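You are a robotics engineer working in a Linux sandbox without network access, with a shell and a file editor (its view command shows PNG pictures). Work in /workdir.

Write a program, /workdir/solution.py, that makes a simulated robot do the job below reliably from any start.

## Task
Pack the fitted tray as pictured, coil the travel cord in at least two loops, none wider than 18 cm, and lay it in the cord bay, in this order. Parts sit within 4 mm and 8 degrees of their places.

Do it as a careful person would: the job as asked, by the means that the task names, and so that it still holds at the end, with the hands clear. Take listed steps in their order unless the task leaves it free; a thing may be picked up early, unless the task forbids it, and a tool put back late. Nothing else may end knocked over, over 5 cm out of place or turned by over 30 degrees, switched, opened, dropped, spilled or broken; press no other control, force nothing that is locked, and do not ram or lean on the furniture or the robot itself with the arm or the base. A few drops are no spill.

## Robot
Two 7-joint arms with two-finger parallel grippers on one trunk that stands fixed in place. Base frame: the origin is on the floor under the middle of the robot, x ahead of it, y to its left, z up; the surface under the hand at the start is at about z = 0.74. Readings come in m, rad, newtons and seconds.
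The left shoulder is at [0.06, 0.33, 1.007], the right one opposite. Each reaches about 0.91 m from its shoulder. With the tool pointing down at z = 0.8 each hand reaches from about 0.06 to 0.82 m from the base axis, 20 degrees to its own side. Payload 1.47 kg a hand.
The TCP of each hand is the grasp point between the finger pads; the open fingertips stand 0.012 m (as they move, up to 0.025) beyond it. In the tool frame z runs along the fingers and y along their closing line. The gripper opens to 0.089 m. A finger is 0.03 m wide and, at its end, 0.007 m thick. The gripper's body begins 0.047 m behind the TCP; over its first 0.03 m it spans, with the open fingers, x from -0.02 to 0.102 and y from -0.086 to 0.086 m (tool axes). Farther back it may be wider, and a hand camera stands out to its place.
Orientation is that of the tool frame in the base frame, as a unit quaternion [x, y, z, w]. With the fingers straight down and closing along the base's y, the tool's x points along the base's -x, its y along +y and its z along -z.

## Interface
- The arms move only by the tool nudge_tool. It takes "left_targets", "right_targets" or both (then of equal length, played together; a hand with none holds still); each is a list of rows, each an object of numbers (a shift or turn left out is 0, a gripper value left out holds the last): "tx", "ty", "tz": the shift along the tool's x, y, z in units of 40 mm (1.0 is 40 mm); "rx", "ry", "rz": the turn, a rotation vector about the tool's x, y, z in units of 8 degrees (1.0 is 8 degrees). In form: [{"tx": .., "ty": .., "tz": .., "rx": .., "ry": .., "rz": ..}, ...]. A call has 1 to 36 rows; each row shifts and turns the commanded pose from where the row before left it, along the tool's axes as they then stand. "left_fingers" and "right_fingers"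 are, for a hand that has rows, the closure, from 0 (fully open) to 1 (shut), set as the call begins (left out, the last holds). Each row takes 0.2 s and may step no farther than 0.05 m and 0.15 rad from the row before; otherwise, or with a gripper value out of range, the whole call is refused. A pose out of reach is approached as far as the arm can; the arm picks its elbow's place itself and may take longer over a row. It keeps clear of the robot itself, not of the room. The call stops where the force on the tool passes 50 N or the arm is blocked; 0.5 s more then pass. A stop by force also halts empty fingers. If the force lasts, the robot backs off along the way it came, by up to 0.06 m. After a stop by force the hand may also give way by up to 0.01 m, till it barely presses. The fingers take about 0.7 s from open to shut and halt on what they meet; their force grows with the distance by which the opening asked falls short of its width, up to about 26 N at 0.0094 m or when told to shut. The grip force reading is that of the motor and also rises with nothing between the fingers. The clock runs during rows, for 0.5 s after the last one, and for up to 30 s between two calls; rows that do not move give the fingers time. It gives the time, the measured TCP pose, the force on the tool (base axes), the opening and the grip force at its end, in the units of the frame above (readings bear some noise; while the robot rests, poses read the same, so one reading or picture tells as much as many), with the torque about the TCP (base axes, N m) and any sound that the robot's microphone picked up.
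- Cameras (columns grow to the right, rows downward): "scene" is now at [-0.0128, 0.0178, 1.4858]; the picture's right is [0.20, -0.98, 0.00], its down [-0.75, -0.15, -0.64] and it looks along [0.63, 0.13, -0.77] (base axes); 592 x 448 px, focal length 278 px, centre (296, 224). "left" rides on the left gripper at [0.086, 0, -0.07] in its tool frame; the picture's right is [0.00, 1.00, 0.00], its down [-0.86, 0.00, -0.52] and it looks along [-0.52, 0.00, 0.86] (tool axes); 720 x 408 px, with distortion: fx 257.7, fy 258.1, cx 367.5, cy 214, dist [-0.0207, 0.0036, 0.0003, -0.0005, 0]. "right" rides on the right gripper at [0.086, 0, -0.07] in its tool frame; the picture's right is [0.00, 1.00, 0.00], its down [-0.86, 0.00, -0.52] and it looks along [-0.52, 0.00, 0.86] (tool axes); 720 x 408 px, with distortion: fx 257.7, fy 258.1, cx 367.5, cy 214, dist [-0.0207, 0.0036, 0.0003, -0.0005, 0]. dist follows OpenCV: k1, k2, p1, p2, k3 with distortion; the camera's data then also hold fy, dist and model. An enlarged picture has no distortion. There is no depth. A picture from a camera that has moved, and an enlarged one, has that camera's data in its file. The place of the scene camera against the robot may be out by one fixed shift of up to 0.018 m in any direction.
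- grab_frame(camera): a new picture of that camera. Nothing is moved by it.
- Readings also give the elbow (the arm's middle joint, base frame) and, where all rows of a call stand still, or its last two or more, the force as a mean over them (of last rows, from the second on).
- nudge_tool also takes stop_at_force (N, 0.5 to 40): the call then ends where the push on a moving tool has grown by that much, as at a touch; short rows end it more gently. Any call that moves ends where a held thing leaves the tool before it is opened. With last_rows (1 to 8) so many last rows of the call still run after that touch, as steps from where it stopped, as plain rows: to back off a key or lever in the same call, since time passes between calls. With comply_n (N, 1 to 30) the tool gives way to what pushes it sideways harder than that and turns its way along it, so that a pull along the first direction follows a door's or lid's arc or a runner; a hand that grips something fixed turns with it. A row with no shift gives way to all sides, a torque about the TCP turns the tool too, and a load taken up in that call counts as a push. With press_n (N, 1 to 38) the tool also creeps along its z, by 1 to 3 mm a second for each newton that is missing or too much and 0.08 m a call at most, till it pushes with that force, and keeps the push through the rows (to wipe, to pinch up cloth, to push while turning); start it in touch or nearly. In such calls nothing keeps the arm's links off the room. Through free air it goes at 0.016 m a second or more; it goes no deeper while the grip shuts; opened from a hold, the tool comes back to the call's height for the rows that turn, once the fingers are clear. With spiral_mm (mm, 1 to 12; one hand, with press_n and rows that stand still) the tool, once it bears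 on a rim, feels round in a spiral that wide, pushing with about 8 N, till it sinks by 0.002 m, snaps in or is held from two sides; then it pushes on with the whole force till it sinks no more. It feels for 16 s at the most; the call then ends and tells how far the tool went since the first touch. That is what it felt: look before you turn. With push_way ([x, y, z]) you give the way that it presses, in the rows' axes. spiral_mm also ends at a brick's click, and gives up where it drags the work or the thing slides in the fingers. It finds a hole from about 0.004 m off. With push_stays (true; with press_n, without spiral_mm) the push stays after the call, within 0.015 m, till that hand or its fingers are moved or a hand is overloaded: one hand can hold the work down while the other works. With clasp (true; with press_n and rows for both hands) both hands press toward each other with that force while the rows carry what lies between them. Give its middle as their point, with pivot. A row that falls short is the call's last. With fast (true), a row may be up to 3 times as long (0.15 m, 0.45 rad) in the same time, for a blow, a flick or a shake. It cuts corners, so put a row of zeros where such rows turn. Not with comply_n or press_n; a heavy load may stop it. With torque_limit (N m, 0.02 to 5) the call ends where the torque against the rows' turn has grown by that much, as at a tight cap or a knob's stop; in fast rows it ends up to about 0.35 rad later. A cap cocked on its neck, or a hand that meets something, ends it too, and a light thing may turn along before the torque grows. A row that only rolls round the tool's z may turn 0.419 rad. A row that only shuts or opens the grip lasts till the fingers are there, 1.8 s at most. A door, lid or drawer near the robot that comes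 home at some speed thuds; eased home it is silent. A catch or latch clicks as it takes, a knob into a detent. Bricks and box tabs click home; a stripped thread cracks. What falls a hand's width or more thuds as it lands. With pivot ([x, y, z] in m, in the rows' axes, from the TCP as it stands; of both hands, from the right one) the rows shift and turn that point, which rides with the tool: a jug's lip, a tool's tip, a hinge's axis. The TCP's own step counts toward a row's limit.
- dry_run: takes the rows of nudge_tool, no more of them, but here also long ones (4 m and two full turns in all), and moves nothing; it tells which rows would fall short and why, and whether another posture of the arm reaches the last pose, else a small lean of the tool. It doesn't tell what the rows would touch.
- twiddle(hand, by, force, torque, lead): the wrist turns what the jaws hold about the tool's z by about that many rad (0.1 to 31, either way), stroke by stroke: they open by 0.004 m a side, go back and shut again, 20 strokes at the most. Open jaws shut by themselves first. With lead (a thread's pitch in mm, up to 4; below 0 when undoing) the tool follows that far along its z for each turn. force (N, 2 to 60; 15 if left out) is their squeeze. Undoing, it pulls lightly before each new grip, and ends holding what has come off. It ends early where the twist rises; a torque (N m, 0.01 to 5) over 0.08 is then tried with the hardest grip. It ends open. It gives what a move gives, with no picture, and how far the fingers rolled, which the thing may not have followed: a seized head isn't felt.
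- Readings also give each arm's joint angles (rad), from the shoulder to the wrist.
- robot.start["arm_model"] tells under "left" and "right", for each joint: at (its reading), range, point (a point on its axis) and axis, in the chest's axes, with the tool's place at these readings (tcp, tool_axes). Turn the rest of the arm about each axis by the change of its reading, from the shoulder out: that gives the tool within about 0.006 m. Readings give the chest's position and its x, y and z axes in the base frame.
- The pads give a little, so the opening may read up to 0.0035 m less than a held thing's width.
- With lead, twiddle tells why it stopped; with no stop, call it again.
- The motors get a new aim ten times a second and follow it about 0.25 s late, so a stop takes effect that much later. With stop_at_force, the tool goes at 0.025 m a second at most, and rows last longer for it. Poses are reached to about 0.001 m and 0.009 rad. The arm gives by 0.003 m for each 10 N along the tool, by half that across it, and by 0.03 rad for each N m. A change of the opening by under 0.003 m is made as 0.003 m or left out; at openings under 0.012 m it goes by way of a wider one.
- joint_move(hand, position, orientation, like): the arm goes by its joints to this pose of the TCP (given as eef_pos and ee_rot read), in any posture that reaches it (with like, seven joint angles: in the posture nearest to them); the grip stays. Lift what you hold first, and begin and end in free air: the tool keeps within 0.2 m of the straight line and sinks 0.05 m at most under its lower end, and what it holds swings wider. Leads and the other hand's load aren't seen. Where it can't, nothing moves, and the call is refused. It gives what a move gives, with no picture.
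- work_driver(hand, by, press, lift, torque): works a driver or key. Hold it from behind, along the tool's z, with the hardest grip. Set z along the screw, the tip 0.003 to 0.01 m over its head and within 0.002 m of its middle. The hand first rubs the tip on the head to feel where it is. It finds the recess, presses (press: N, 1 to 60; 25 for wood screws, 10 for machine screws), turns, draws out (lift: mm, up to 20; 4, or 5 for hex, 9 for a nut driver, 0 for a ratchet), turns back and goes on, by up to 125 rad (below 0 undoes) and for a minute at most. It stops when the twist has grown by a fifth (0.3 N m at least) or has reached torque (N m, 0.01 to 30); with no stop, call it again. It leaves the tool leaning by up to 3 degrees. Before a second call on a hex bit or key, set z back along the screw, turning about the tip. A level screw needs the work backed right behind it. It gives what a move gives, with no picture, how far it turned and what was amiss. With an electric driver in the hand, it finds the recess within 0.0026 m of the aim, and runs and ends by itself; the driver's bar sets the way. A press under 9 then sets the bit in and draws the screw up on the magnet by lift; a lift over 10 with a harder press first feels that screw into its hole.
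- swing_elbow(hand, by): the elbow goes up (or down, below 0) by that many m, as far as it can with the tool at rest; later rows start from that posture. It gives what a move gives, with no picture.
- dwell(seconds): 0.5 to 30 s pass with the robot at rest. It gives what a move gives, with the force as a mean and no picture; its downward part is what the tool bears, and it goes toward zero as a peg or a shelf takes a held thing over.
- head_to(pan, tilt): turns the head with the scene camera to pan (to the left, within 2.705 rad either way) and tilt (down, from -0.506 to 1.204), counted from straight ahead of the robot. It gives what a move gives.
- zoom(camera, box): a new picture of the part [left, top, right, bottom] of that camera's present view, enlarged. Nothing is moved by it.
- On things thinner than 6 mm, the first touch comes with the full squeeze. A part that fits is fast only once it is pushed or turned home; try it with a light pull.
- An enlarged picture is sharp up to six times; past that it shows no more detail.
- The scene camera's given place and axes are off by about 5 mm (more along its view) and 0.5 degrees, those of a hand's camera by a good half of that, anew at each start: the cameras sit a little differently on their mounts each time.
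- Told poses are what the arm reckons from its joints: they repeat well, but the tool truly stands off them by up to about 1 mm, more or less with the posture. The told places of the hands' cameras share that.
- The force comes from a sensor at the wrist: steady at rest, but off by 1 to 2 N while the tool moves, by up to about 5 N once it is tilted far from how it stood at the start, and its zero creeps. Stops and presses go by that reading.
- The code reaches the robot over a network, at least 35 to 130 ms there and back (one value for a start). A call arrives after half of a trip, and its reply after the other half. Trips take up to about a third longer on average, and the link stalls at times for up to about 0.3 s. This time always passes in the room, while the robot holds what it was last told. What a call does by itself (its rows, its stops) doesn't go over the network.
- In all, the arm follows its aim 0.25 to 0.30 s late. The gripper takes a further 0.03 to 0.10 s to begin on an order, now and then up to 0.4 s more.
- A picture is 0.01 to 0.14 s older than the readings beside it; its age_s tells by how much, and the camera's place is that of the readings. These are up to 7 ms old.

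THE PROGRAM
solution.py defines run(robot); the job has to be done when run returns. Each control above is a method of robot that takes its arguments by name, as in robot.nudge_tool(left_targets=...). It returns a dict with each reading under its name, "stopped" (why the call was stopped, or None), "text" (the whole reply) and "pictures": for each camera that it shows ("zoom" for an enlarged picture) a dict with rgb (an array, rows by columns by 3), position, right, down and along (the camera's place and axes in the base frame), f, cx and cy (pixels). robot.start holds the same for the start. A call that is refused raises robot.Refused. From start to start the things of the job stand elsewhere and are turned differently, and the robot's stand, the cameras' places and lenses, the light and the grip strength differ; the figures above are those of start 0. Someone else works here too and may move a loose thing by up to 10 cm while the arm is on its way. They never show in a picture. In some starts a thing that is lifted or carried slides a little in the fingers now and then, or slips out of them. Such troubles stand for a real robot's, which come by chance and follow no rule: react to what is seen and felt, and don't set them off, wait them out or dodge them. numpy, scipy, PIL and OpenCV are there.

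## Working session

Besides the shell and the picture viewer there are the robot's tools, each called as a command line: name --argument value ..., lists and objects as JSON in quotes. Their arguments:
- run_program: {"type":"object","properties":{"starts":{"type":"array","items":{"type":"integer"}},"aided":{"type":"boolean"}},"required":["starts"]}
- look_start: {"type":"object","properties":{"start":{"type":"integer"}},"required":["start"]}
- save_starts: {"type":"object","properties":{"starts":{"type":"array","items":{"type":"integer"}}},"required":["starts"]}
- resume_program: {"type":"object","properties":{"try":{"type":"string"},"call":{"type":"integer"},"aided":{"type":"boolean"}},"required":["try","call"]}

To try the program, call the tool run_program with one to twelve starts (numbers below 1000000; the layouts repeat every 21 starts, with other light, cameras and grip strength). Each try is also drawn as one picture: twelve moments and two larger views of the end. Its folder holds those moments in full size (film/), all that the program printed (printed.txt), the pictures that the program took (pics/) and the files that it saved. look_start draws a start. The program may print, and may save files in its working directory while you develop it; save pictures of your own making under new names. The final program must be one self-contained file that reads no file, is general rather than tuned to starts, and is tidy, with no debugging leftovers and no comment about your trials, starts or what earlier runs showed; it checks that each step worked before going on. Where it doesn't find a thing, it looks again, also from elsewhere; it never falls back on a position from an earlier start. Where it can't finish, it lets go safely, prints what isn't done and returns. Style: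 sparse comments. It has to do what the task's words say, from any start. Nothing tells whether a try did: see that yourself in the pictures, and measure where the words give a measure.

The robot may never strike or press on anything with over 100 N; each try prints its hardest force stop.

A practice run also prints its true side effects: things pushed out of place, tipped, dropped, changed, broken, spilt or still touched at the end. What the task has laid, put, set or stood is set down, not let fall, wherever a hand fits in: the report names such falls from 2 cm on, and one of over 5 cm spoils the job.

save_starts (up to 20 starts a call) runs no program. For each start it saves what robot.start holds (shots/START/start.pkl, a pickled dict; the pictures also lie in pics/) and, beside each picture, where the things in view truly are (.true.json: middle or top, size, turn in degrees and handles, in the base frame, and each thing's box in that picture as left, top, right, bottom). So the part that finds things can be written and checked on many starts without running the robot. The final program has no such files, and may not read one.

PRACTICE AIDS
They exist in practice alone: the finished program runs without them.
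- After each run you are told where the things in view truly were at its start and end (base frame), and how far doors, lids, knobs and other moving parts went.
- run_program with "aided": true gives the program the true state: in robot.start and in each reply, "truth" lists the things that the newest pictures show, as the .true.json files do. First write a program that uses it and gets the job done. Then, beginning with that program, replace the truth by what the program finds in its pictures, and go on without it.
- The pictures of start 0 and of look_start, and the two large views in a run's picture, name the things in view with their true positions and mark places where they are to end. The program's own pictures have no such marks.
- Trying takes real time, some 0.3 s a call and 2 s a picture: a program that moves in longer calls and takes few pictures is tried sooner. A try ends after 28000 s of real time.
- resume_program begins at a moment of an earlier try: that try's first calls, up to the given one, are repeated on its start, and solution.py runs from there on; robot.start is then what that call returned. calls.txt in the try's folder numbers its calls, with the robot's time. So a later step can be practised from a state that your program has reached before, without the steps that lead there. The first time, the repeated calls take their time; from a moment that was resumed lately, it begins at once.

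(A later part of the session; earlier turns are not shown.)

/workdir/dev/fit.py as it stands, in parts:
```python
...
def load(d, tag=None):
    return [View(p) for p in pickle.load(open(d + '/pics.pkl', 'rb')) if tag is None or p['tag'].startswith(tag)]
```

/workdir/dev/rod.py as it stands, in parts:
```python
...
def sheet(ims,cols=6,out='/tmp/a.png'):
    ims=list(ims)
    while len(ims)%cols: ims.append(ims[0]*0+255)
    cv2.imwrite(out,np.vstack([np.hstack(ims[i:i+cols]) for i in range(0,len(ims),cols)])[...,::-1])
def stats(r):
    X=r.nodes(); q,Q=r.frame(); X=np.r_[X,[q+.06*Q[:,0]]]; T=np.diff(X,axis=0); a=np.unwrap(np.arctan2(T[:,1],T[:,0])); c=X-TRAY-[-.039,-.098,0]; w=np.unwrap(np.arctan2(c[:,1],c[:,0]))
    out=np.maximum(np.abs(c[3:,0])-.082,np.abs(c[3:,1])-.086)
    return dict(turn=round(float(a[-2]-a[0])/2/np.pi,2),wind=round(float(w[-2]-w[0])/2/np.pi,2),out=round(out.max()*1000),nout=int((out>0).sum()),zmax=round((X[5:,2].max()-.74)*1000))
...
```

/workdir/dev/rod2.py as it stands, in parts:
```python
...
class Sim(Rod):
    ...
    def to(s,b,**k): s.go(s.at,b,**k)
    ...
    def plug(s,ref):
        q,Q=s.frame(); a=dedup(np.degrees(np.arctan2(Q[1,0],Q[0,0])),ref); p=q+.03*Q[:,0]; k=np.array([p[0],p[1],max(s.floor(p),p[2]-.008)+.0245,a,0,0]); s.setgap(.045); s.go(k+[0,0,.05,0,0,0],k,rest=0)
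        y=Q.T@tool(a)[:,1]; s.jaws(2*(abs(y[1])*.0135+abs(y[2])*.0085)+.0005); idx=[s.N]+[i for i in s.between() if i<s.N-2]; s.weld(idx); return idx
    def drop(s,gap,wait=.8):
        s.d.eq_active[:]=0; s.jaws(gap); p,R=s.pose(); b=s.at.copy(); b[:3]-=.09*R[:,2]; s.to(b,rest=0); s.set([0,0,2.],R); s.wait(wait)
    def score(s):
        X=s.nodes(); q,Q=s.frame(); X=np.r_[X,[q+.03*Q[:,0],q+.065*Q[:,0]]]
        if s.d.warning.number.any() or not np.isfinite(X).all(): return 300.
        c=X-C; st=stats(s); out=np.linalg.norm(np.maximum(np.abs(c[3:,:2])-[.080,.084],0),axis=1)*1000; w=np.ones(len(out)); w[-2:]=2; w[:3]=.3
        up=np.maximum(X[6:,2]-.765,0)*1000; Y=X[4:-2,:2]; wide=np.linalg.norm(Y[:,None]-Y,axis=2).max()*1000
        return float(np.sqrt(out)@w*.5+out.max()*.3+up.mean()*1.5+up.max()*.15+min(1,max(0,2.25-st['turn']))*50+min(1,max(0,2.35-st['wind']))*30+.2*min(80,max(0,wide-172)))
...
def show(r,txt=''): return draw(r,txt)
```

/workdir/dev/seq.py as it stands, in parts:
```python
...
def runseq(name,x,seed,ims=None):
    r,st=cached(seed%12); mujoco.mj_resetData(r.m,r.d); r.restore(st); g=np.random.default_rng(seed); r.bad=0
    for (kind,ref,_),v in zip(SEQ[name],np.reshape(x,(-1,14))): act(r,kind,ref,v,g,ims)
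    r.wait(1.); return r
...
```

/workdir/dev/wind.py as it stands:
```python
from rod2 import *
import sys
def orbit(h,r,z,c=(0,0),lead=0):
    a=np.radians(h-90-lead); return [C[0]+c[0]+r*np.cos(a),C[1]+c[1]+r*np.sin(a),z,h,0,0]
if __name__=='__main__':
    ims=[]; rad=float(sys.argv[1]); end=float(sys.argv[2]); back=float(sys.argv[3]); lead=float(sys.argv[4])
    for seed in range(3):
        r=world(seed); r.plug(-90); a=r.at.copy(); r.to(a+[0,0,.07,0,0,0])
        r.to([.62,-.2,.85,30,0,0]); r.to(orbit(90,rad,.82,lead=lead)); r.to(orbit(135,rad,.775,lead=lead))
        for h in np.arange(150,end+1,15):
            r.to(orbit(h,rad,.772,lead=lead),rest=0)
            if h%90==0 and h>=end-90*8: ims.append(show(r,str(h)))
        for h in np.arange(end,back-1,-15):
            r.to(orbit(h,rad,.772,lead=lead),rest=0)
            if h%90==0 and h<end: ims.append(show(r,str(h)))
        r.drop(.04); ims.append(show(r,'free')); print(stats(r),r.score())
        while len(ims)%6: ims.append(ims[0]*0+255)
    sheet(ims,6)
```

View /tmp/a.png

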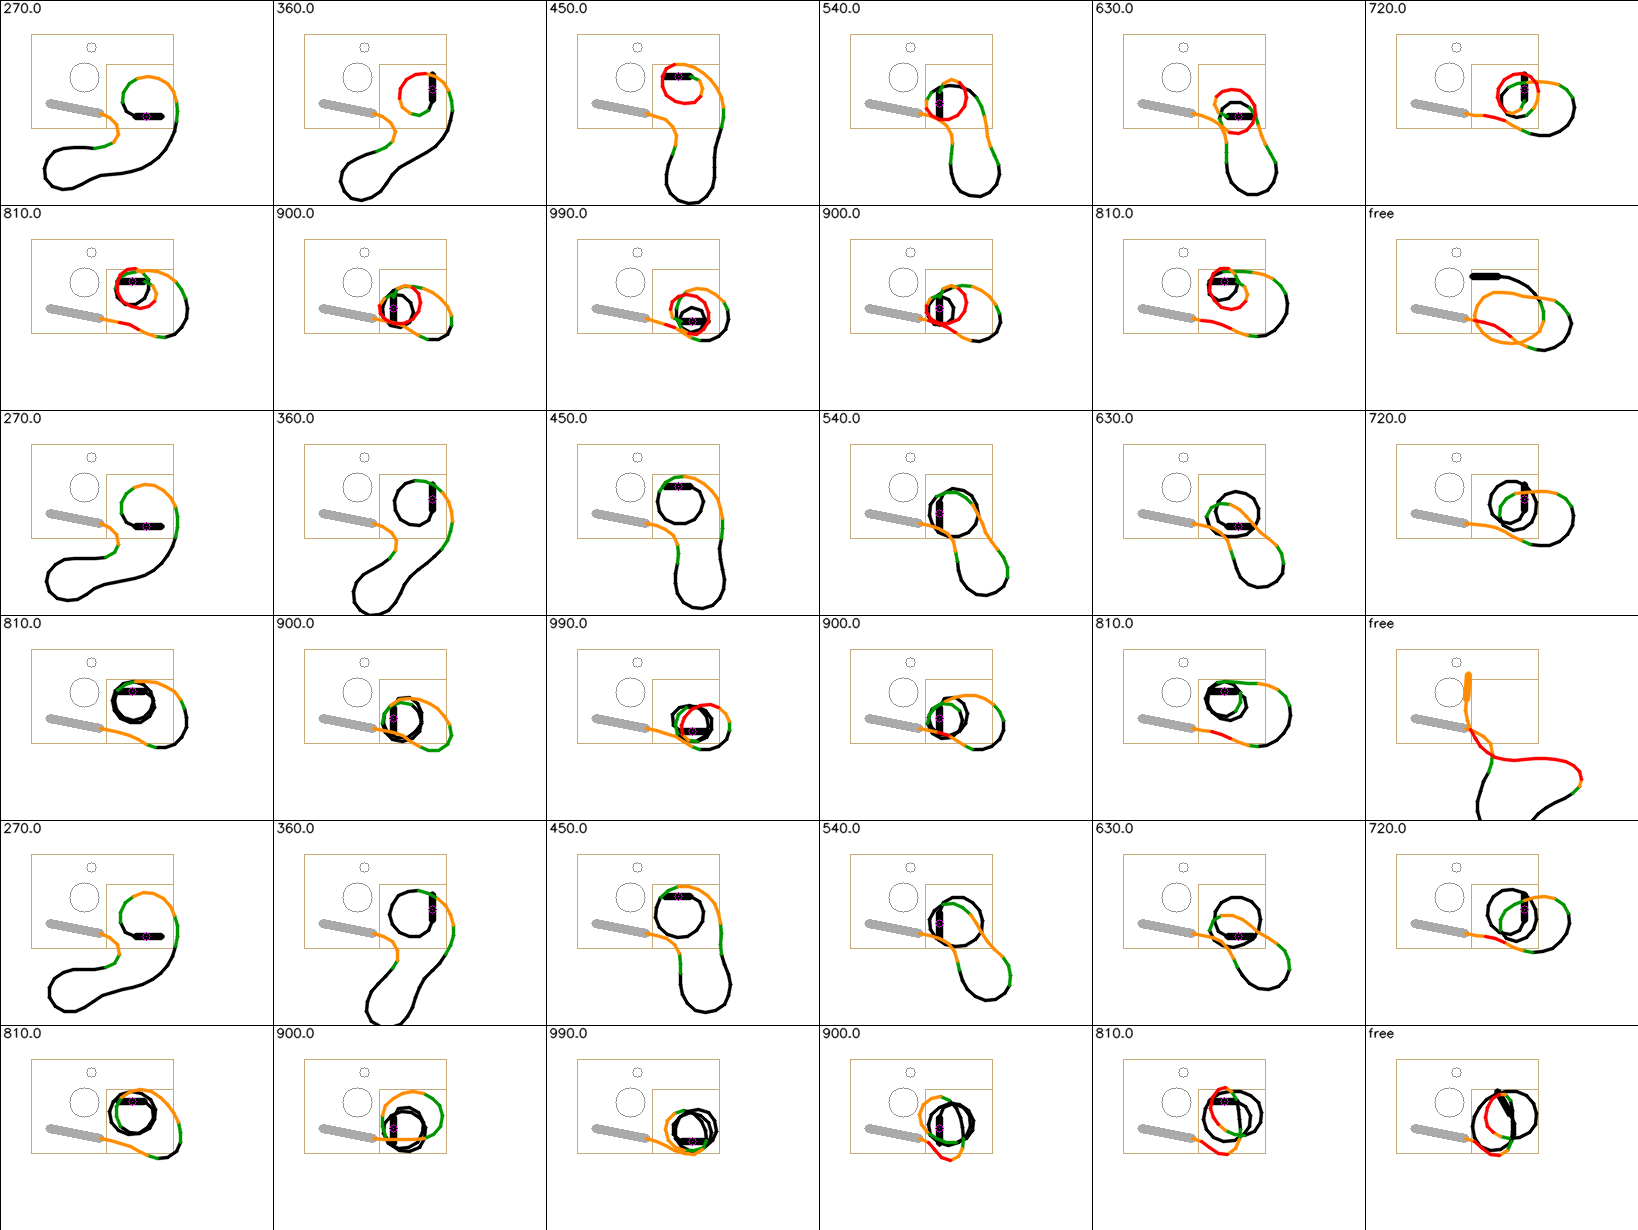

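```bash
cd /workdir; cat > dev/wind2.py <<'E'
from seq import *
from wind import orbit
ims=[]; rad=float(sys.argv[1]); end=float(sys.argv[2]); lead=float(sys.argv[3]); xA=np.load('dev/opt_A.npy'); print(np.round(xA,3))
for seed in range(6):
    r=runseq('A',xA,seed); ims.append(show(r,'F1')); r.plug(-90); a=r.at.copy(); r.to(a+[0,0,.07,0,0,0])
    r.to([.62,-.2,.85,30,0,0]); r.to(orbit(90,rad+.03,.83,lead=lead)); ims.append(show(r,'90'))
    for h in np.arange(105,end+1,15):
        r.to(orbit(h,np.interp(h,[90,200,300],[rad+.03,rad+.02,rad]),np.interp(h,[90,270,360],[.83,.80,.774]),lead=lead),rest=0)
        if h in (270,360,end): ims.append(show(r,str(h)))
    r.drop(.04); ims.append(show(r,'free')); print(stats(r),r.score())
    while len(ims)%6: ims.append(ims[0]*0+255)
sheet(ims,6)
E
time python3 dev/wind2.py 0.055 450 -15
```

```text
[ 2.46000e-01  5.91000e-01  3.00000e-03  9.34000e-01  1.42620e+01
  6.40000e-01 -4.00000e-02  1.20162e+02  6.60000e-01  3.00000e-02
  7.88000e-01  5.51640e+01 -1.64930e+01 -1.50600e+01]
{'turn': 1.61, 'wind': 1.62, 'out': 163, 'nout': 21, 'zmax': 78} 224.0839304435907
{'turn': 2.23, 'wind': 1.46, 'out': 44, 'nout': 12, 'zmax': 49} 90.94433197287599
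{'turn': 2.09, 'wind': 1.42, 'out': 47, 'nout': 21, 'zmax': 49} 134.95051525474008
{'turn': -0.03, 'wind': 0.75, 'out': 168, 'nout': 23, 'zmax': 80} 282.86199834744764
{'turn': 2.03, 'wind': 2.23, 'out': 64, 'nout': 11, 'zmax': 58} 86.6130116998743
{'turn': 1.59, 'wind': 0.57, 'out': 202, 'nout': 22, 'zmax': 34} 251.3216671241271
real	0m13.456s
user	0m12.857s
sys	0m0.193s
```

View /tmp/a.png

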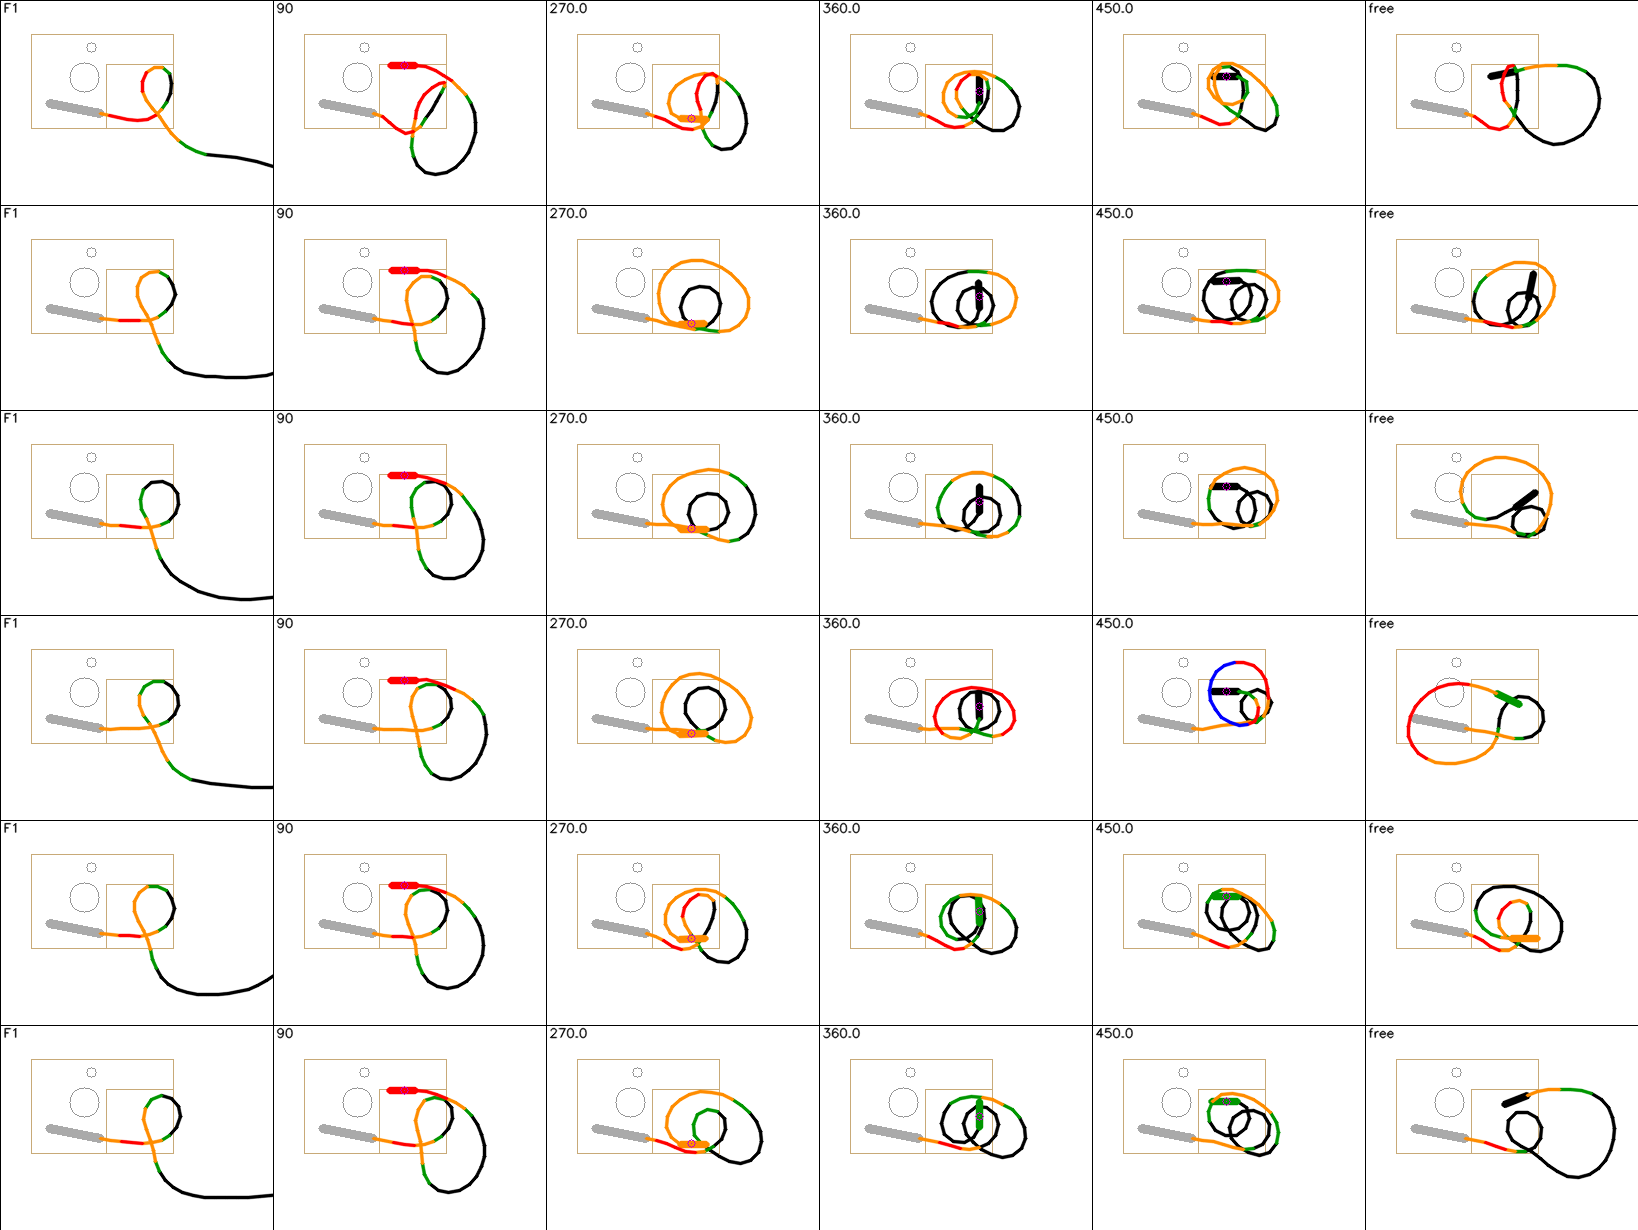

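```bash
cd /workdir; cat dev/mont.py; cat dev/fit.py; cat dev/tray2.py; python3 - <<'E'
import pickle
for r in ('007','008','009'):
    P=pickle.load(open(f'runs/{r}_start0/pics.pkl','rb')); print(r,[(i,p['hand'],p['tag'],p['rgb'].shape[:2]) for i,p in enumerate(P)])
E
cat runs/007_start0/calls.txt | cut -c1-120 | tail -8
```

```text
import sys,pickle,cv2,numpy as np
def mont(ims,cols,out='/tmp/a.png',size=None):
    h=max(i.shape[0] for i in ims); w=max(i.shape[1] for i in ims)
    ims=[cv2.copyMakeBorder(np.ascontiguousarray(i),0,h-i.shape[0],0,w-i.shape[1],cv2.BORDER_CONSTANT) for i in ims]
    if size: ims=[cv2.resize(i,(size,int(h*size/w)),interpolation=cv2.INTER_AREA) for i in ims]
    while len(ims)%cols: ims.append(ims[0]*0)
    cv2.imwrite(out,np.vstack([np.hstack(ims[i:i+cols]) for i in range(0,len(ims),cols)])[...,::-1])
if __name__=='__main__':
    P=pickle.load(open(sys.argv[1]+'/pics.pkl','rb'))
    sel=eval(sys.argv[2]); 
    if isinstance(sel,str): sel=[i for i,p in enumerate(P) if p['tag'].startswith(sel)]
    print([(i,P[i]['tag']) for i in sel])
    mont([P[i]['rgb'] for i in sel],int(sys.argv[3]),size=int(sys.argv[4]) if len(sys.argv)>4 else None)
import numpy as np, cv2, pickle
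from scipy.spatial.transform import Rotation as Rot
from scipy.optimize import least_squares
from scipy.ndimage import map_coordinates
np.set_printoptions(precision=4, suppress=True, linewidth=200)
class View:
    def __init__(s, pic):
        s.__dict__.update(pic); s.rgbf = cv2.GaussianBlur(pic['rgb'].astype(np.float32), (0, 0), 0.8)
        s.C0 = np.array([pic['right'], pic['down'], pic['along']]).T; s.C0 = Rot.from_matrix(s.C0).as_matrix(); s.p0 = np.array(pic['position']); s.set(np.zeros(6))
    def set(s, c):
        s.p = s.p0 + s.C0 @ c[:3]; s.C = s.C0 @ Rot.from_rotvec(c[3:6]).as_matrix()
    def proj(s, X):
        c = (np.asarray(X) - s.p) @ s.C
        return np.stack([s.cx - 0.5 + s.f * c[..., 0] / c[..., 2], s.cy - 0.5 + s.f * c[..., 1] / c[..., 2]], -1)
    def ray(s, uv):
        uv = np.asarray(uv, float); d = np.stack([(uv[..., 0] - s.cx + 0.5) / s.f, (uv[..., 1] - s.cy + 0.5) / s.f, np.ones(uv.shape[:-1])], -1) @ s.C.T
        return d / np.linalg.norm(d, axis=-1, keepdims=True)
    def onplane(s, uv, z):
        d = s.ray(uv); return s.p + d * ((z - s.p[2]) / d[..., 2:])
    def sample(s, uv):
        uv = uv.astype(np.float32); sh = uv.shape[:-1]; uv = uv.reshape(-1, sh[-1], 2)
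        return cv2.remap(s.rgbf, uv[..., 0], uv[..., 1], cv2.INTER_LINEAR, borderMode=cv2.BORDER_CONSTANT, borderValue=(np.nan,) * 3).reshape(*sh, 3)
    def ortho(s, x0, x1, y0, y1, z, res):
        X, Y = np.meshgrid(np.arange(x1, x0, -res), np.arange(y1, y0, -res), indexing='ij')
        uv = s.proj(np.stack([X, Y, X * 0 + z], -1)).astype(np.float32)
        return cv2.remap(s.rgb, uv[..., 0], uv[..., 1], cv2.INTER_CUBIC)
def search(v, X, N, pol, reach, mingrad=2.0):
    """X points, N outward 3D directions; pol +1 inside brighter, -1 darker, 0 any, 2 inside warmer"""
    X, T = X
    uv = v.proj(X); t = v.proj(X + 1e-4 * T) - uv; t /= np.linalg.norm(t, axis=1)[:, None] + 1e-12
    n = np.c_[t[:, 1], -t[:, 0]]; o = v.proj(X + 1e-4 * N) - uv; n *= np.sign((n * o).sum(1))[:, None]
    k = np.arange(-reach, reach + 0.01, 0.5)
    S = v.sample(uv[:, None] + k[None, :, None] * n[:, None])
    G = (S[:, :-2] - S[:, 2:]); g = G.mean(2)
    pol = np.broadcast_to(pol, len(X))[:, None]
    g = np.where(pol == 0, np.linalg.norm(G, axis=2) / 1.7, np.where(pol == 2, G[..., 0] - G[..., 2], g * pol))
    bad = np.isnan(g).any(1); g = np.nan_to_num(g)
    gw = g * np.exp(-0.5 * (k[1:-1] / reach) ** 2)
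    i = np.clip(gw.argmax(1), 1, g.shape[1] - 2); r = np.arange(len(X))
    a, b, c = g[r, i - 1], g[r, i], g[r, i + 1]
    ok = (b > mingrad) & (b >= a) & (b >= c) & ~bad
    d = k[1:-1][i] + 0.5 * np.clip(0.5 * (a - c) / (a - 2 * b + c - 1e-9), -1, 1)
    return uv + d[:, None] * n, n, ok
def fit(views, model, P, free, reaches, setup=None, scale=0.5, verbose=True, mingrad=2.0):
    """P dict of arrays; model(P, v) -> X, T, N, pol, vis"""
    P = {k: np.atleast_1d(np.array(x, float)) for k, x in P.items()}
    def pack(): return np.concatenate([P[k] for k in free])
    def unpack(x):
        i = 0
        for k in free: P[k] = x[i:i + len(P[k])].copy(); i += len(P[k])
        if setup:
            for v in views: setup(P, v)
    for reach in reaches:
        x0 = pack(); unpack(x0); M = []
        for v in views:
            X, T, N, pol, vis = model(P, v); m, n, ok = search(v, (X, T), N, pol, reach, mingrad); M.append((m, n, ok & vis))
        def res(x):
            unpack(x)
            return np.concatenate([((v.proj(model(P, v)[0]) - m) * n).sum(1)[ok] for v, (m, n, ok) in zip(views, M)] + [(x - x0) * 30])
        r = least_squares(res, x0, loss='cauchy', f_scale=max(scale, reach / 6), x_scale=0.001, max_nfev=12, diff_step=None); unpack(r.x)
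        if verbose: print('reach', reach, 'n', len(r.fun), 'med', np.median(np.abs(r.fun)).round(3), 'inl', (np.abs(r.fun) < 1).mean().round(2))
    return P
def draw(v, X, vis=None, k=1, col=(255, 0, 0)):
    im = cv2.resize(v.rgb, None, fx=k, fy=k, interpolation=cv2.INTER_CUBIC)
    uv = v.proj(X if vis is None else X[vis])
    for u in (uv + 0.5) * k - 0.5:
        if np.all(np.abs(u) < 1e4): cv2.circle(im, tuple(np.round(u * 16).astype(int)), 12, col, -1, cv2.LINE_AA, 4)
    return im
def cat(parts):
    out = []
    for i in range(5):
        out.append(np.concatenate([np.broadcast_to(p[i], (len(p[0]), 3) if i < 3 else len(p[0])) for p in parts]))
    return out
def line(a, b, N, pol, n=10, vis=True):
    a, b = np.array(a, float), np.array(b, float); t = (np.arange(n) + 0.5)[:, None] / n
    return a + t * (b - a), (b - a) / np.linalg.norm(b - a), np.array(N, float), pol, vis
def circle(c, r, pol, n=48, a0=0, a1=2 * np.pi):
    a = a0 + (a1 - a0) * (np.arange(n) + 0.5) / n; N = np.c_[np.cos(a), np.sin(a), 0 * a]
    return [np.array(c) + r * N, np.c_[-N[:, 1], N[:, 0], 0 * a], N, pol, np.ones(n, bool)]
def load(d, tag=None):
    return [View(p) for p in pickle.load(open(d + '/pics.pkl', 'rb')) if tag is None or p['tag'].startswith(tag)]
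from fit import *; from mont import mont
V=load('runs/005_start0','tray')
MC=np.array([[0,1,0],[-0.8565,0,-0.5161],[-0.5161,0,0.8565]]).T
def model(P,v):
    c=np.array([0.625,0.11,0.74]); a,b=P['half']; h=P['h'][0]; parts=[]
    for sx in (-1,1):
        parts.append(line(c+[sx*a,-b+.02,h],c+[sx*a,b-.02,h],[sx,0,0],2,40,sx*(v.p[0]-c[0])<a-0.01))
        parts.append(line(c+[-a+.02,sx*b,h],c+[a-.02,sx*b,h],[0,sx,0],2,30,sx*(v.p[1]-c[1])<b-0.01))
    for k,n in (('noz',40),('spr',32),('dif',60)):
        x,y,z,ro,ri=P[k]
        parts.append(circle(c+[x,y,z],ro,1,n)); parts.append(circle(c+[x,y,z],ri,-1,n))
    x,y,z,a,b=P['ada']
    for sx in (-1,1):
        parts.append(line(c+[x+sx*a,y-b+.005,z],c+[x+sx*a,y+b-.005,z],[sx,0,0],1,10))
        parts.append(line(c+[x-a+.005,y+sx*b,z],c+[x+a-.005,y+sx*b,z],[0,sx,0],1,10))
    x0,x1,y0,y1,z=P['div']
    parts+= [line(c+[x0,-0.17,z],c+[x0,-0.02,z],[-1,0,0],1,20),line(c+[x1,-0.17,z],c+[x1,-0.02,z],[1,0,0],1,20),line(c+[-0.04,y0,z],c+[0.035,y0,z],[0,-1,0],1,12),line(c+[-0.04,y1,z],c+[0.035,y1,z],[0,1,0],1,12)]
    return cat(parts)
if __name__=='__main__':
  for mode in ('cam','tcp'):
    P=pickle.load(open('dev/P1.pkl','rb'))
    P.update(noz=[0.088,0.149,0.017,0.030,0.028],spr=[0.0875,0.028,0.017,0.019,0.017],dif=[0.0085,0.0475,0.017,0.045,0.043],ada=[0.0875,0.0845,0.017,0.0215,0.024],div=[0.043,0.047,-0.012,-0.008,0.025],off=[0,0],sh=[0,0,0],shr=[0,0,0])
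    for v in V:
        v.cxy=getattr(v,'cxy',(v.cx,v.cy))
        if mode=='tcp': v.p0=v.tcp+v.R@[0.086,0,-0.07]; v.C0=v.R@Rot.from_matrix(MC).as_matrix()
    def su(P,v):
        v.set(P[v.hand]); v.cx,v.cy=v.cxy+P['off']; v.p=v.p+P['sh' if v.hand=='left' else 'shr']
    P=fit(V,model,P,['noz','spr','dif','ada','div'],[2.5],su,verbose=False)
    P=fit(V,model,P,['left','right','h','half','noz','spr','dif','ada','div'],[2.5,2,2],su)
    print(mode,{k:(x*1000).round(2).tolist() for k,x in P.items()})
    pickle.dump(P,open(f'dev/P2{mode}.pkl','wb'))
    for v in V:
        Q=dict(P); Q['sh']=np.zeros(3); Q['shr']=np.zeros(3); k='sh' if v.hand=='left' else 'shr'
        Q=fit([v],model,Q,[k],[2,2],su,verbose=False); print((Q[k]*1000).round(2),end=' ')
    print()
007 [(0, 'left', 'grip', (408, 720)), (1, 'left', 'lift', (408, 720)), (2, 'left', 'level', (408, 720)), (3, 'scene', 'a', (448, 592)), (4, 'scene', 'b', (448, 592)), (5, 'scene', 'c', (448, 592)), (6, 'left', 'above', (408, 720)), (7, 'left', 'down', (408, 720)), (8, 'left', 'done', (408, 720)), (9, 'left', 'done', (411, 720))]
008 [(0, 'scene', '0', (448, 592)), (1, 'right', 'pre', (408, 720)), (2, 'scene', '1', (448, 592)), (3, 'scene', '2', (448, 592)), (4, 'scene', '3', (448, 592)), (5, 'scene', '4', (448, 592)), (6, 'scene', '5', (448, 592)), (7, 'scene', '6', (448, 592)), (8, 'scene', '7', (448, 592)), (9, 'scene', '8', (448, 592))]
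009 [(0, 'scene', 'a', (448, 592)), (1, 'left', 'a', (408, 720)), (2, 'scene', 'b', (448, 592)), (3, 'left', 'b', (408, 720)), (4, 'scene', 'c', (448, 592)), (5, 'left', 'c', (408, 720)), (6, 'scene', 'd', (448, 592)), (7, 'left', 'd', (408, 720)), (8, 'scene', 'e', (448, 592)), (9, 'left', 'e', (408, 720)), (10, 'scene', 'f', (448, 592)), (11, 'left', 'f', (408, 720)), (12, 'scene', 'g', (448, 592)), (13, 'left', 'g', (408, 720)), (14, 'scene', 'h', (448, 592)), (15, 'left', 'h', (408, 720)), (16, 'scene', 'i', (448, 592)), (17, 'left', 'i', (408, 720))]
27 33.6 s dwell
28 33.7 s grab_frame
29 34.7 s nudge_tool
30 36.1 s nudge_tool
31 37.3 s nudge_tool
32 40.3 s joint_move
33 40.4 s grab_frame
34 40.5 s zoom
```

```bash
cd /workdir; cat dev/shape.py | head -60; cat dev/rodcal.py; python3 - <<'E'
import json,glob
for k in range(20):
    T={}
    for f in glob.glob(f'shots/{k}/pics/*.true.json'):
        j=json.load(open(f))
        for t in (j if isinstance(j,list) else j.get('things',j)): T[t['name']]=t
    t=T['fitted tray']; print(k,{a:b for a,b in t.items() if a not in('box','name')} if k<1 else [t.get(a) for a in ('centre','top','middle','yaw')])
E
```

```text
from fit import *; from mont import mont
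MC=Rot.from_matrix(np.array([[0,1,0],[-0.8565,0,-0.5161],[-0.5161,0,0.8565]]).T).as_matrix()
CAL={'left':np.array([-2.0,0.8,-8.1,0.7,-0.3,2.3])/1000,'right':np.array([-3.2,-0.4,3.5,-0.3,-0.9,-4.3])/1000}
def loadc(d,tag=None,cal=CAL):
    V=load(d,tag)
    for v in V:
        if v.hand=='scene': continue
        v.R=v.C0@MC.T; v.p0=v.tcp+v.R@[0.086,0,-0.07]; v.set(cal[v.hand])
    return V
def ring(z,a,b=None,e=2.0,n=48,c=(0,0)):
    t=np.arange(n)*2*np.pi/n; b=a if b is None else b
    return np.c_[c[0]+a*np.sign(np.cos(t))*np.abs(np.cos(t))**(2/e),c[1]+b*np.sign(np.sin(t))*np.abs(np.sin(t))**(2/e),np.full(n,z)]
def loft(rings): return [np.r_[a,b] for a,b in zip(rings,rings[1:])]
def outline(v,pieces,step,free=0):
    H=[]
    for V in pieces:
        uv=v.proj(V); a=cv2.convexHull(uv.astype(np.float32),returnPoints=False)[:,0]; b=np.roll(a,-1)
        d=uv[b]-uv[a]; L=np.linalg.norm(d,axis=1)+1e-9; n=np.c_[d[:,1],-d[:,0]]/L[:,None]
        H.append((uv,a,b,L,n))
    out=[];off=0
    for i,(uv,a,b,L,n) in enumerate(H):
        c=np.r_[0,np.cumsum(L)]; s=np.arange(step/2,c[-1],step); k=np.searchsorted(c,s)-1; t=(s-c[k])/L[k]
        p=uv[a[k]]*(1-t[:,None])+uv[b[k]]*t[:,None]; ok=np.ones(len(p),bool)
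        if i<len(H)-free:
          for j,(u2,a2,b2,L2,n2) in enumerate(H):
            if j!=i: ok&=((p+0.6*n[k])@n2.T-(u2[a2]*n2).sum(1)).max(1)>0
        out.append((off+a[k][ok],off+b[k][ok],t[ok],n[k][ok])); off+=len(uv)
    return [np.concatenate(x) for x in zip(*out)]
def search2(v,uv,n,reach,mingrad=2):
    k=np.arange(-reach,reach+.01,.5); S=v.sample(uv[:,None]+k[None,:,None]*n[:,None])
    g=np.linalg.norm(S[:,2:]-S[:,:-2],axis=2)/1.7; bad=np.isnan(g).any(1); g=np.nan_to_num(g)
    i=np.clip((g*np.exp(-.5*(k[1:-1]/reach)**2)).argmax(1),1,g.shape[1]-2); r=np.arange(len(uv))
    a,b,c=g[r,i-1],g[r,i],g[r,i+1]; ok=(b>mingrad)&(b>=a)&(b>=c)&~bad
    d=k[1:-1][i]+.5*np.clip(.5*(a-c)/(a-2*b+c-1e-9),-1,1)
    return uv+d[:,None]*n,ok
def sfit(views,build,P,free,reaches,nfree=0,step=5,reg=100):
    P={k:np.atleast_1d(np.array(x,float)) for k,x in P.items()}
    def unpack(x):
        i=0
        for k in free: P[k]=x[i:i+len(P[k])].copy(); i+=len(P[k])
    for reach in reaches:
        x0=np.concatenate([P[k] for k in free]); M=[]
        for j,v in enumerate(views):
            pc=build(P,j); W=np.concatenate(pc); a,b,t,n=outline(v,pc,step,nfree); t=t[:,None]
            m,ok=search2(v,v.proj(W[a]*(1-t)+W[b]*t),n,reach); M.append((a[ok],b[ok],t[ok],n[ok],m[ok]))
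        def res(x):
            unpack(x); o=[]
            for j,(v,(a,b,t,n,m)) in enumerate(zip(views,M)):
                W=np.concatenate(build(P,j)); o.append(((v.proj(W[a]*(1-t)+W[b]*t)-m)*n).sum(1))
            return np.concatenate(o+[(x-x0)*reg])
        r=least_squares(res,x0,loss='cauchy',f_scale=max(.5,reach/6),x_scale=.001,max_nfev=8); unpack(r.x)
    print('n',len(r.fun),'med',np.median(np.abs(r.fun)).round(3),'inl',(np.abs(r.fun)<1).mean().round(2))
    return P
def show(views,build,P,nfree=0):
    ims=[]
    for j,v in enumerate(views):
        pc=build(P,j); W=np.concatenate(pc); a,b,t,n=outline(v,pc,6,nfree); t=t[:,None]
        ims.append(draw(v,W[a]*(1-t)+W[b]*t,col=(0,255,0)))
    return ims
def pr(P): print({k:(x*1000).round(2).tolist() for k,x in P.items()})
from rod import *; from shape import *; import time,sys
V=[]
for run,tags in (('008','34567'),('009','abcdefgh')):
  for v in loadc(f'runs/{run}_start0'):
    if v.hand=='scene' and v.tag in tags:
        g=v.rgb.mean(2).astype(np.float32); k=7 if v.box is None else 11; bh=cv2.morphologyEx(cv2.GaussianBlur(g,(0,0),.6),cv2.MORPH_BLACKHAT,np.ones((k,k),np.uint8))
        v.dt=cv2.distanceTransform((~((bh>28)&(g<95))).astype(np.uint8),cv2.DIST_L2,3)/v.f*900; V.append(v)
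def play(**kw):
    r=Rod(**kw); seated(r); out={}
    a=np.radians(-26); R=aim(a); c=np.array([.527,-.256,.748]); d=np.array([np.cos(a),np.sin(a),0]); p=c-.006*d+[0,0,.018]
    F=Rot.from_euler('ZY',[a,-.09]).as_matrix(); rel=(R.T@(c-.0345*F[:,0]-p),R.T@F)
    q,Q=r.frame(); R1=Q@rel[1].T; r.put('right',q-R1@rel[0],R1); r.grip('right',rel=rel); r.move('right',p,R); r.move('right',p+[0,0,.1],R); st=r.save()
    for k,(q,Q) in enumerate((([.45,-.3,1.1],aim(-.8)),([.45,-.65,1.1],aim(-1.4)),([.4,-.85,1.],aim(-1.4)),([.4,-.65,.9],aim(-1.4)),([.4,-.3,.85],aim(-1.4)),([.4,-.3,.768],aim(-1.4)))):
        r.move('right',np.array(q),Q,rest=.8); out[str(k+2)]=r.nodes()
    r.restore(st)
    for x,y,z,h,tag in [(0.4, -0.55, 0.85, -90, 'a'), (0.42, -0.3, 0.8, -90, 'b'), (0.45, -0.25, 1.25, -90, 'c'), (0.45, -0.25, 1.25, 0, None), (0.45, -0.25, 1.25, 90, 'd'), (0.45, -0.45, 1.2, 150, 'e'), (0.55, -0.1, 1.0, 180, 'f'), (0.586, 0.012, 0.88, 200, 'g'), (0.586, 0.012, 0.773, 200, 'h')]:
        r.move('right',np.array([x,y,z]),aim(np.radians(h)),speed=.15,rest=.8); out[tag]=r.nodes()
    return out
def err(out,off=(0,0,0)):
    e=[]
    for v in V:
        d=map_coordinates(v.dt,v.proj(out[v.tag]+off).T[::-1],order=1,cval=np.nan); e.append(np.nanmean(np.minimum(d,50)) if np.isfinite(d).sum()>10 else 50)
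    return np.array(e)
def kw(x): return dict(Lg=np.exp(x[0]),gj=np.exp(x[1]),mu=np.exp(x[2]),tilt=x[3],drop=np.exp(x[4]),lscale=x[5])
def cost(x,g=0): return err(play(**kw(x)),[x[6],x[7],0]).mean()
if __name__=='__main__':
    from cma import cma
    m,b=cma(cost,[np.log(.15),np.log(.8),np.log(.5),.6,np.log(.04),1,0,0],[.15,.35,.35,.4,.3,.01,.003,.003],40,lam=12,T=480); print(kw(m),m,kw(b[1]),b); np.save('dev/rodfit.npy',m)
    out=play(**kw(m)); print(err(out,[m[6],m[7],0]).round(1)); ims=[]
    for v in V:
        im=np.ascontiguousarray(v.rgb).copy()
        for p in v.proj(out[v.tag]+[m[6],m[7],0]): cv2.circle(im,tuple(np.round(p*16).astype(int)),24,(255,0,0),-1,cv2.LINE_AA,4)
        ims.append(im)
    mont(ims[5:],4,size=440)
0 {'centre': [0.625, 0.11, 0.762], 'size': [0.376, 0.25, 0.043], 'yaw': -90.0, 'tilt': 0, 'foot_top_z': [0.74, 0.783]}
1 [[0.625, 0.11, 0.762], None, None, -90.0]
2 [[0.625, 0.06, 0.762], None, None, -90.0]
3 [[0.675, 0.06, 0.762], None, None, -90.0]
4 [[0.675, 0.06, 0.762], None, None, -90.0]
5 [[0.675, 0.06, 0.762], None, None, -90.0]
6 [[0.625, 0.11, 0.762], None, None, -90.0]
7 [[0.625, 0.11, 0.762], None, None, -90.0]Traceback (most recent call last):
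  File "<stdin>", line 7, in <module>
KeyError: 'fitted tray'
```

```bash
cd /workdir; python3 - <<'E'
import pickle,numpy as np
s=pickle.load(open('shots/3/start.pkl','rb'))
print([k for k in s]); print(s['arm_model']['left']); print(s['chest position'],s['chest axes'])
p=s['pictures']['left']; print({k:v for k,v in p.items() if k!='rgb'})
P=pickle.load(open('runs/006_start0/pics.pkl','rb'))
for p in P[:30]: print(p['tag'],p['box'],p['rgb'].shape,p['f'],p['cx'],p['cy'])
E
```

```text
['stopped', 'text', 'time', 'left_eef_pos', 'left_ee_rot', 'left_wrist_force', 'left_ft_torque', 'left_finger_gap', 'left_gripper_force', 'left_joint angles', 'left_elbow', 'right_eef_pos', 'right_ee_rot', 'right_wrist_force', 'right_ft_torque', 'right_finger_gap', 'right_gripper_force', 'right_joint angles', 'right_elbow', 'chest position', 'chest axes', 'head pan, tilt', 'pictures', 'arm_model']
{'at': [0.45344, -0.10071, 0.05219, 2.07537, 0.00524, 1.16658, -2.63789], 'range': [[-3.05433, 3.05433], [-2.02458, 2.05949], [-3.05433, 3.05433], [-0.05236, 3.15905], [-3.05433, 3.05433], [-1.65806, 3.10669], [-3.05433, 3.05433]], 'point': [[0.06, 0.33, 0.0], [0.06, 0.33, 0.0], [0.0335, 0.3429, 0.2915], [0.0792, 0.3176, 0.2968], [0.3816, 0.1507, 0.2334], [0.3816, 0.1507, 0.2334], [0.4482, 0.114, 0.1365]], 'axis': [[0.0, 0.0, -1.0], [0.4381, 0.8989, 0.0], [0.0904, -0.0441, -0.9949], [0.4842, 0.875, 0.0052], [-0.8056, 0.4434, 0.393], [0.4824, 0.876, 0.0004], [-0.0005, -0.0002, 1.0]], 'slides': [False, False, False, False, False, False, False], 'tcp': [0.4483, 0.114, -0.0133], 'tool_axes': [[-1.0, -0.0004, -0.0005], [-0.0004, 1.0, 0.0002], [0.0005, 0.0002, -1.0]]}
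[0.0001, 0.0, 1.007] [[1.0, 0.0004, 0.0], [-0.0004, 1.0, 0.0], [0.0, 0.0, 1.0]]
{'position': array([0.3607, 0.1138, 1.0635]), 'right': array([ 1.e-04,  1.e+00, -3.e-04]), 'down': array([8.556e-01, 1.000e-04, 5.175e-01]), 'along': array([ 5.175e-01, -3.000e-04, -8.556e-01]), 'f': 257.7, 'cx': 367.5, 'cy': 214.0, 'fy': 258.1, 'dist': array([-0.0207,  0.0036,  0.0003, -0.0005,  0.    ]), 'model': 'radial', 'age_s': 0.026}
diffuser bowl [np.float64(257.39283556382566), np.float64(129.24469887459756), np.float64(476.63785155648384), np.float64(253.4835412704372)] (411, 720, 3) 842.0 363.0 281.3
diffuser bowl [np.float64(257.57866446416824), np.float64(128.88351024361862), np.float64(476.4487681477474), np.float64(252.90990233098012)] (411, 720, 3) 842.0 363.0 284.5
diffuser bowl [np.float64(258.1606125705645), np.float64(129.8281001315143), np.float64(477.16195291494347), np.float64(253.92885965999568)] (411, 720, 3) 842.0 359.6 281.3
diffuser bowl [np.float64(258.5940422030677), np.float64(129.45760677257113), np.float64(477.70294450520566), np.float64(253.6193180771159)] (411, 720, 3) 842.0 359.6 281.3
plug adapter [np.float64(293.8427309193338), np.float64(150.3442115678517), np.float64(440.2155312650101), np.float64(233.28879843040158)] (411, 720, 3) 1258.3 364.7 315.8
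plug adapter [np.float64(294.3567638503501), np.float64(150.26920699453808), np.float64(440.49220556348365), np.float64(233.07929063198043)] (411, 720, 3) 1267.2 362.2 316.6
plug adapter [np.float64(294.1913648617876), np.float64(150.7199008824347), np.float64(440.0878822821706), np.float64(233.39459408731838)] (411, 720, 3) 1267.2 362.2 316.6
plug adapter [np.float64(294.2073503016767), np.float64(150.0912295177376), np.float64(440.3649460190635), np.float64(232.91386709092342)] (411, 720, 3) 1267.2 362.2 318.9
heat spray cap [np.float64(307.7065109310231), np.float64(156.45340286367542), np.float64(427.7065109310231), np.float64(224.45340286367542)] (411, 720, 3) 1541.5 362.7 349.4
heat spray cap [np.float64(306.4629798237256), np.float64(157.84906026712753), np.float64(426.4629798237256), np.float64(225.84906026712753)] (411, 720, 3) 1542.6 368.7 343.5
heat spray cap [np.float64(307.8505415445579), np.float64(157.37771179640703), np.float64(427.8505415445579), np.float64(225.37771179640703)] (411, 720, 3) 1541.5 362.7 343.4
heat spray cap [np.float64(307.24438927094053), np.float64(158.28726695951096), np.float64(427.24438927094053), np.float64(226.28726695951096)] (411, 720, 3) 1543.7 362.7 337.6
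heat spray [np.float64(276.4439119169323), np.float64(140.27684870506536), np.float64(458.7055077798731), np.float64(243.55841969406518)] (411, 720, 3) 1014.8 361.8 294.7
heat spray [np.float64(275.9684270456918), np.float64(140.24085802613658), np.float64(458.2693253683708), np.float64(243.544700408988)] (411, 720, 3) 1009.6 363.6 294.2
heat spray [np.float64(275.64904456446436), np.float64(139.78640840369303), np.float64(458.38381528395473), np.float64(243.33611181140424)] (411, 720, 3) 1009.6 363.6 296.0
heat spray [np.float64(275.69523947288855), np.float64(140.2589460113785), np.float64(458.5061094295399), np.float64(243.85177232014757)] (411, 720, 3) 1009.6 363.6 294.2
round brush [np.float64(258.6087103475784), np.float64(129.79459402676477), np.float64(477.16625701925534), np.float64(253.64387047404838)] (411, 720, 3) 842.0 359.6 281.3
round brush [np.float64(258.76229823734894), np.float64(129.71688819857795), np.float64(477.95854915974286), np.float64(253.92809705460118)] (411, 720, 3) 842.0 359.6 281.3
round brush [np.float64(257.6584788595074), np.float64(129.48992272042352), np.float64(476.77866057383113), np.float64(253.65802569187366)] (411, 720, 3) 842.0 363.0 281.3
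round brush [np.float64(257.56833381495625), np.float64(129.21765727117912), np.float64(476.7501488989338), np.float64(253.4206858187664)] (411, 720, 3) 842.0 363.0 281.3
styling nozzle [np.float64(286.0019634567154), np.float64(145.3996399040898), np.float64(450.4225107669436), np.float64(238.57128337988584)] (411, 720, 3) 1127.0 357.7 304.5
styling nozzle [np.float64(285.699462463671), np.float64(146.128727001154), np.float64(449.86194259020317), np.float64(239.15413240618892)] (411, 720, 3) 1127.0 361.8 300.0
styling nozzle [np.float64(285.6183560226291), np.float64(145.2157376566241), np.float64(449.79577897243246), np.float64(238.24961066151266)] (411, 720, 3) 1127.0 361.8 304.5
styling nozzle [np.float64(285.20570230385084), np.float64(145.0235606248641), np.float64(449.7401337272508), np.float64(238.25973843145744)] (411, 720, 3) 1127.0 361.8 304.5
travel dryer plug [np.float64(294.976011703454), np.float64(149.63970472520896), np.float64(440.84272517002694), np.float64(232.29750902293364)] (411, 720, 3) 1267.2 362.2 321.4
travel dryer plug [np.float64(294.076414026688), np.float64(149.9275334894942), np.float64(440.2439711671399), np.float64(232.7558158690836)] (411, 720, 3) 1267.2 362.2 321.4
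travel dryer plug [np.float64(294.27703640033684), np.float64(150.28018772644316), np.float64(440.55867300713027), np.float64(233.17311513695938)] (411, 720, 3) 1267.2 362.2 316.6
travel dryer plug [np.float64(294.91731218295604), np.float64(150.86634088951783), np.float64(440.9447010405464), np.float64(233.61519457548573)] (411, 720, 3) 1267.2 362.2 316.6
dryer [np.float64(189.0185056729829), np.float64(89.69787508613179), np.float64(547.4126864895876), np.float64(292.78791088220777)] (411, 720, 3) 511.2 358.5 253.1
dryer [np.float64(188.0698379717162), np.float64(90.09995818520939), np.float64(546.8259030177516), np.float64(293.3950617112961)] (411, 720, 3) 511.2 360.5 251.2
```

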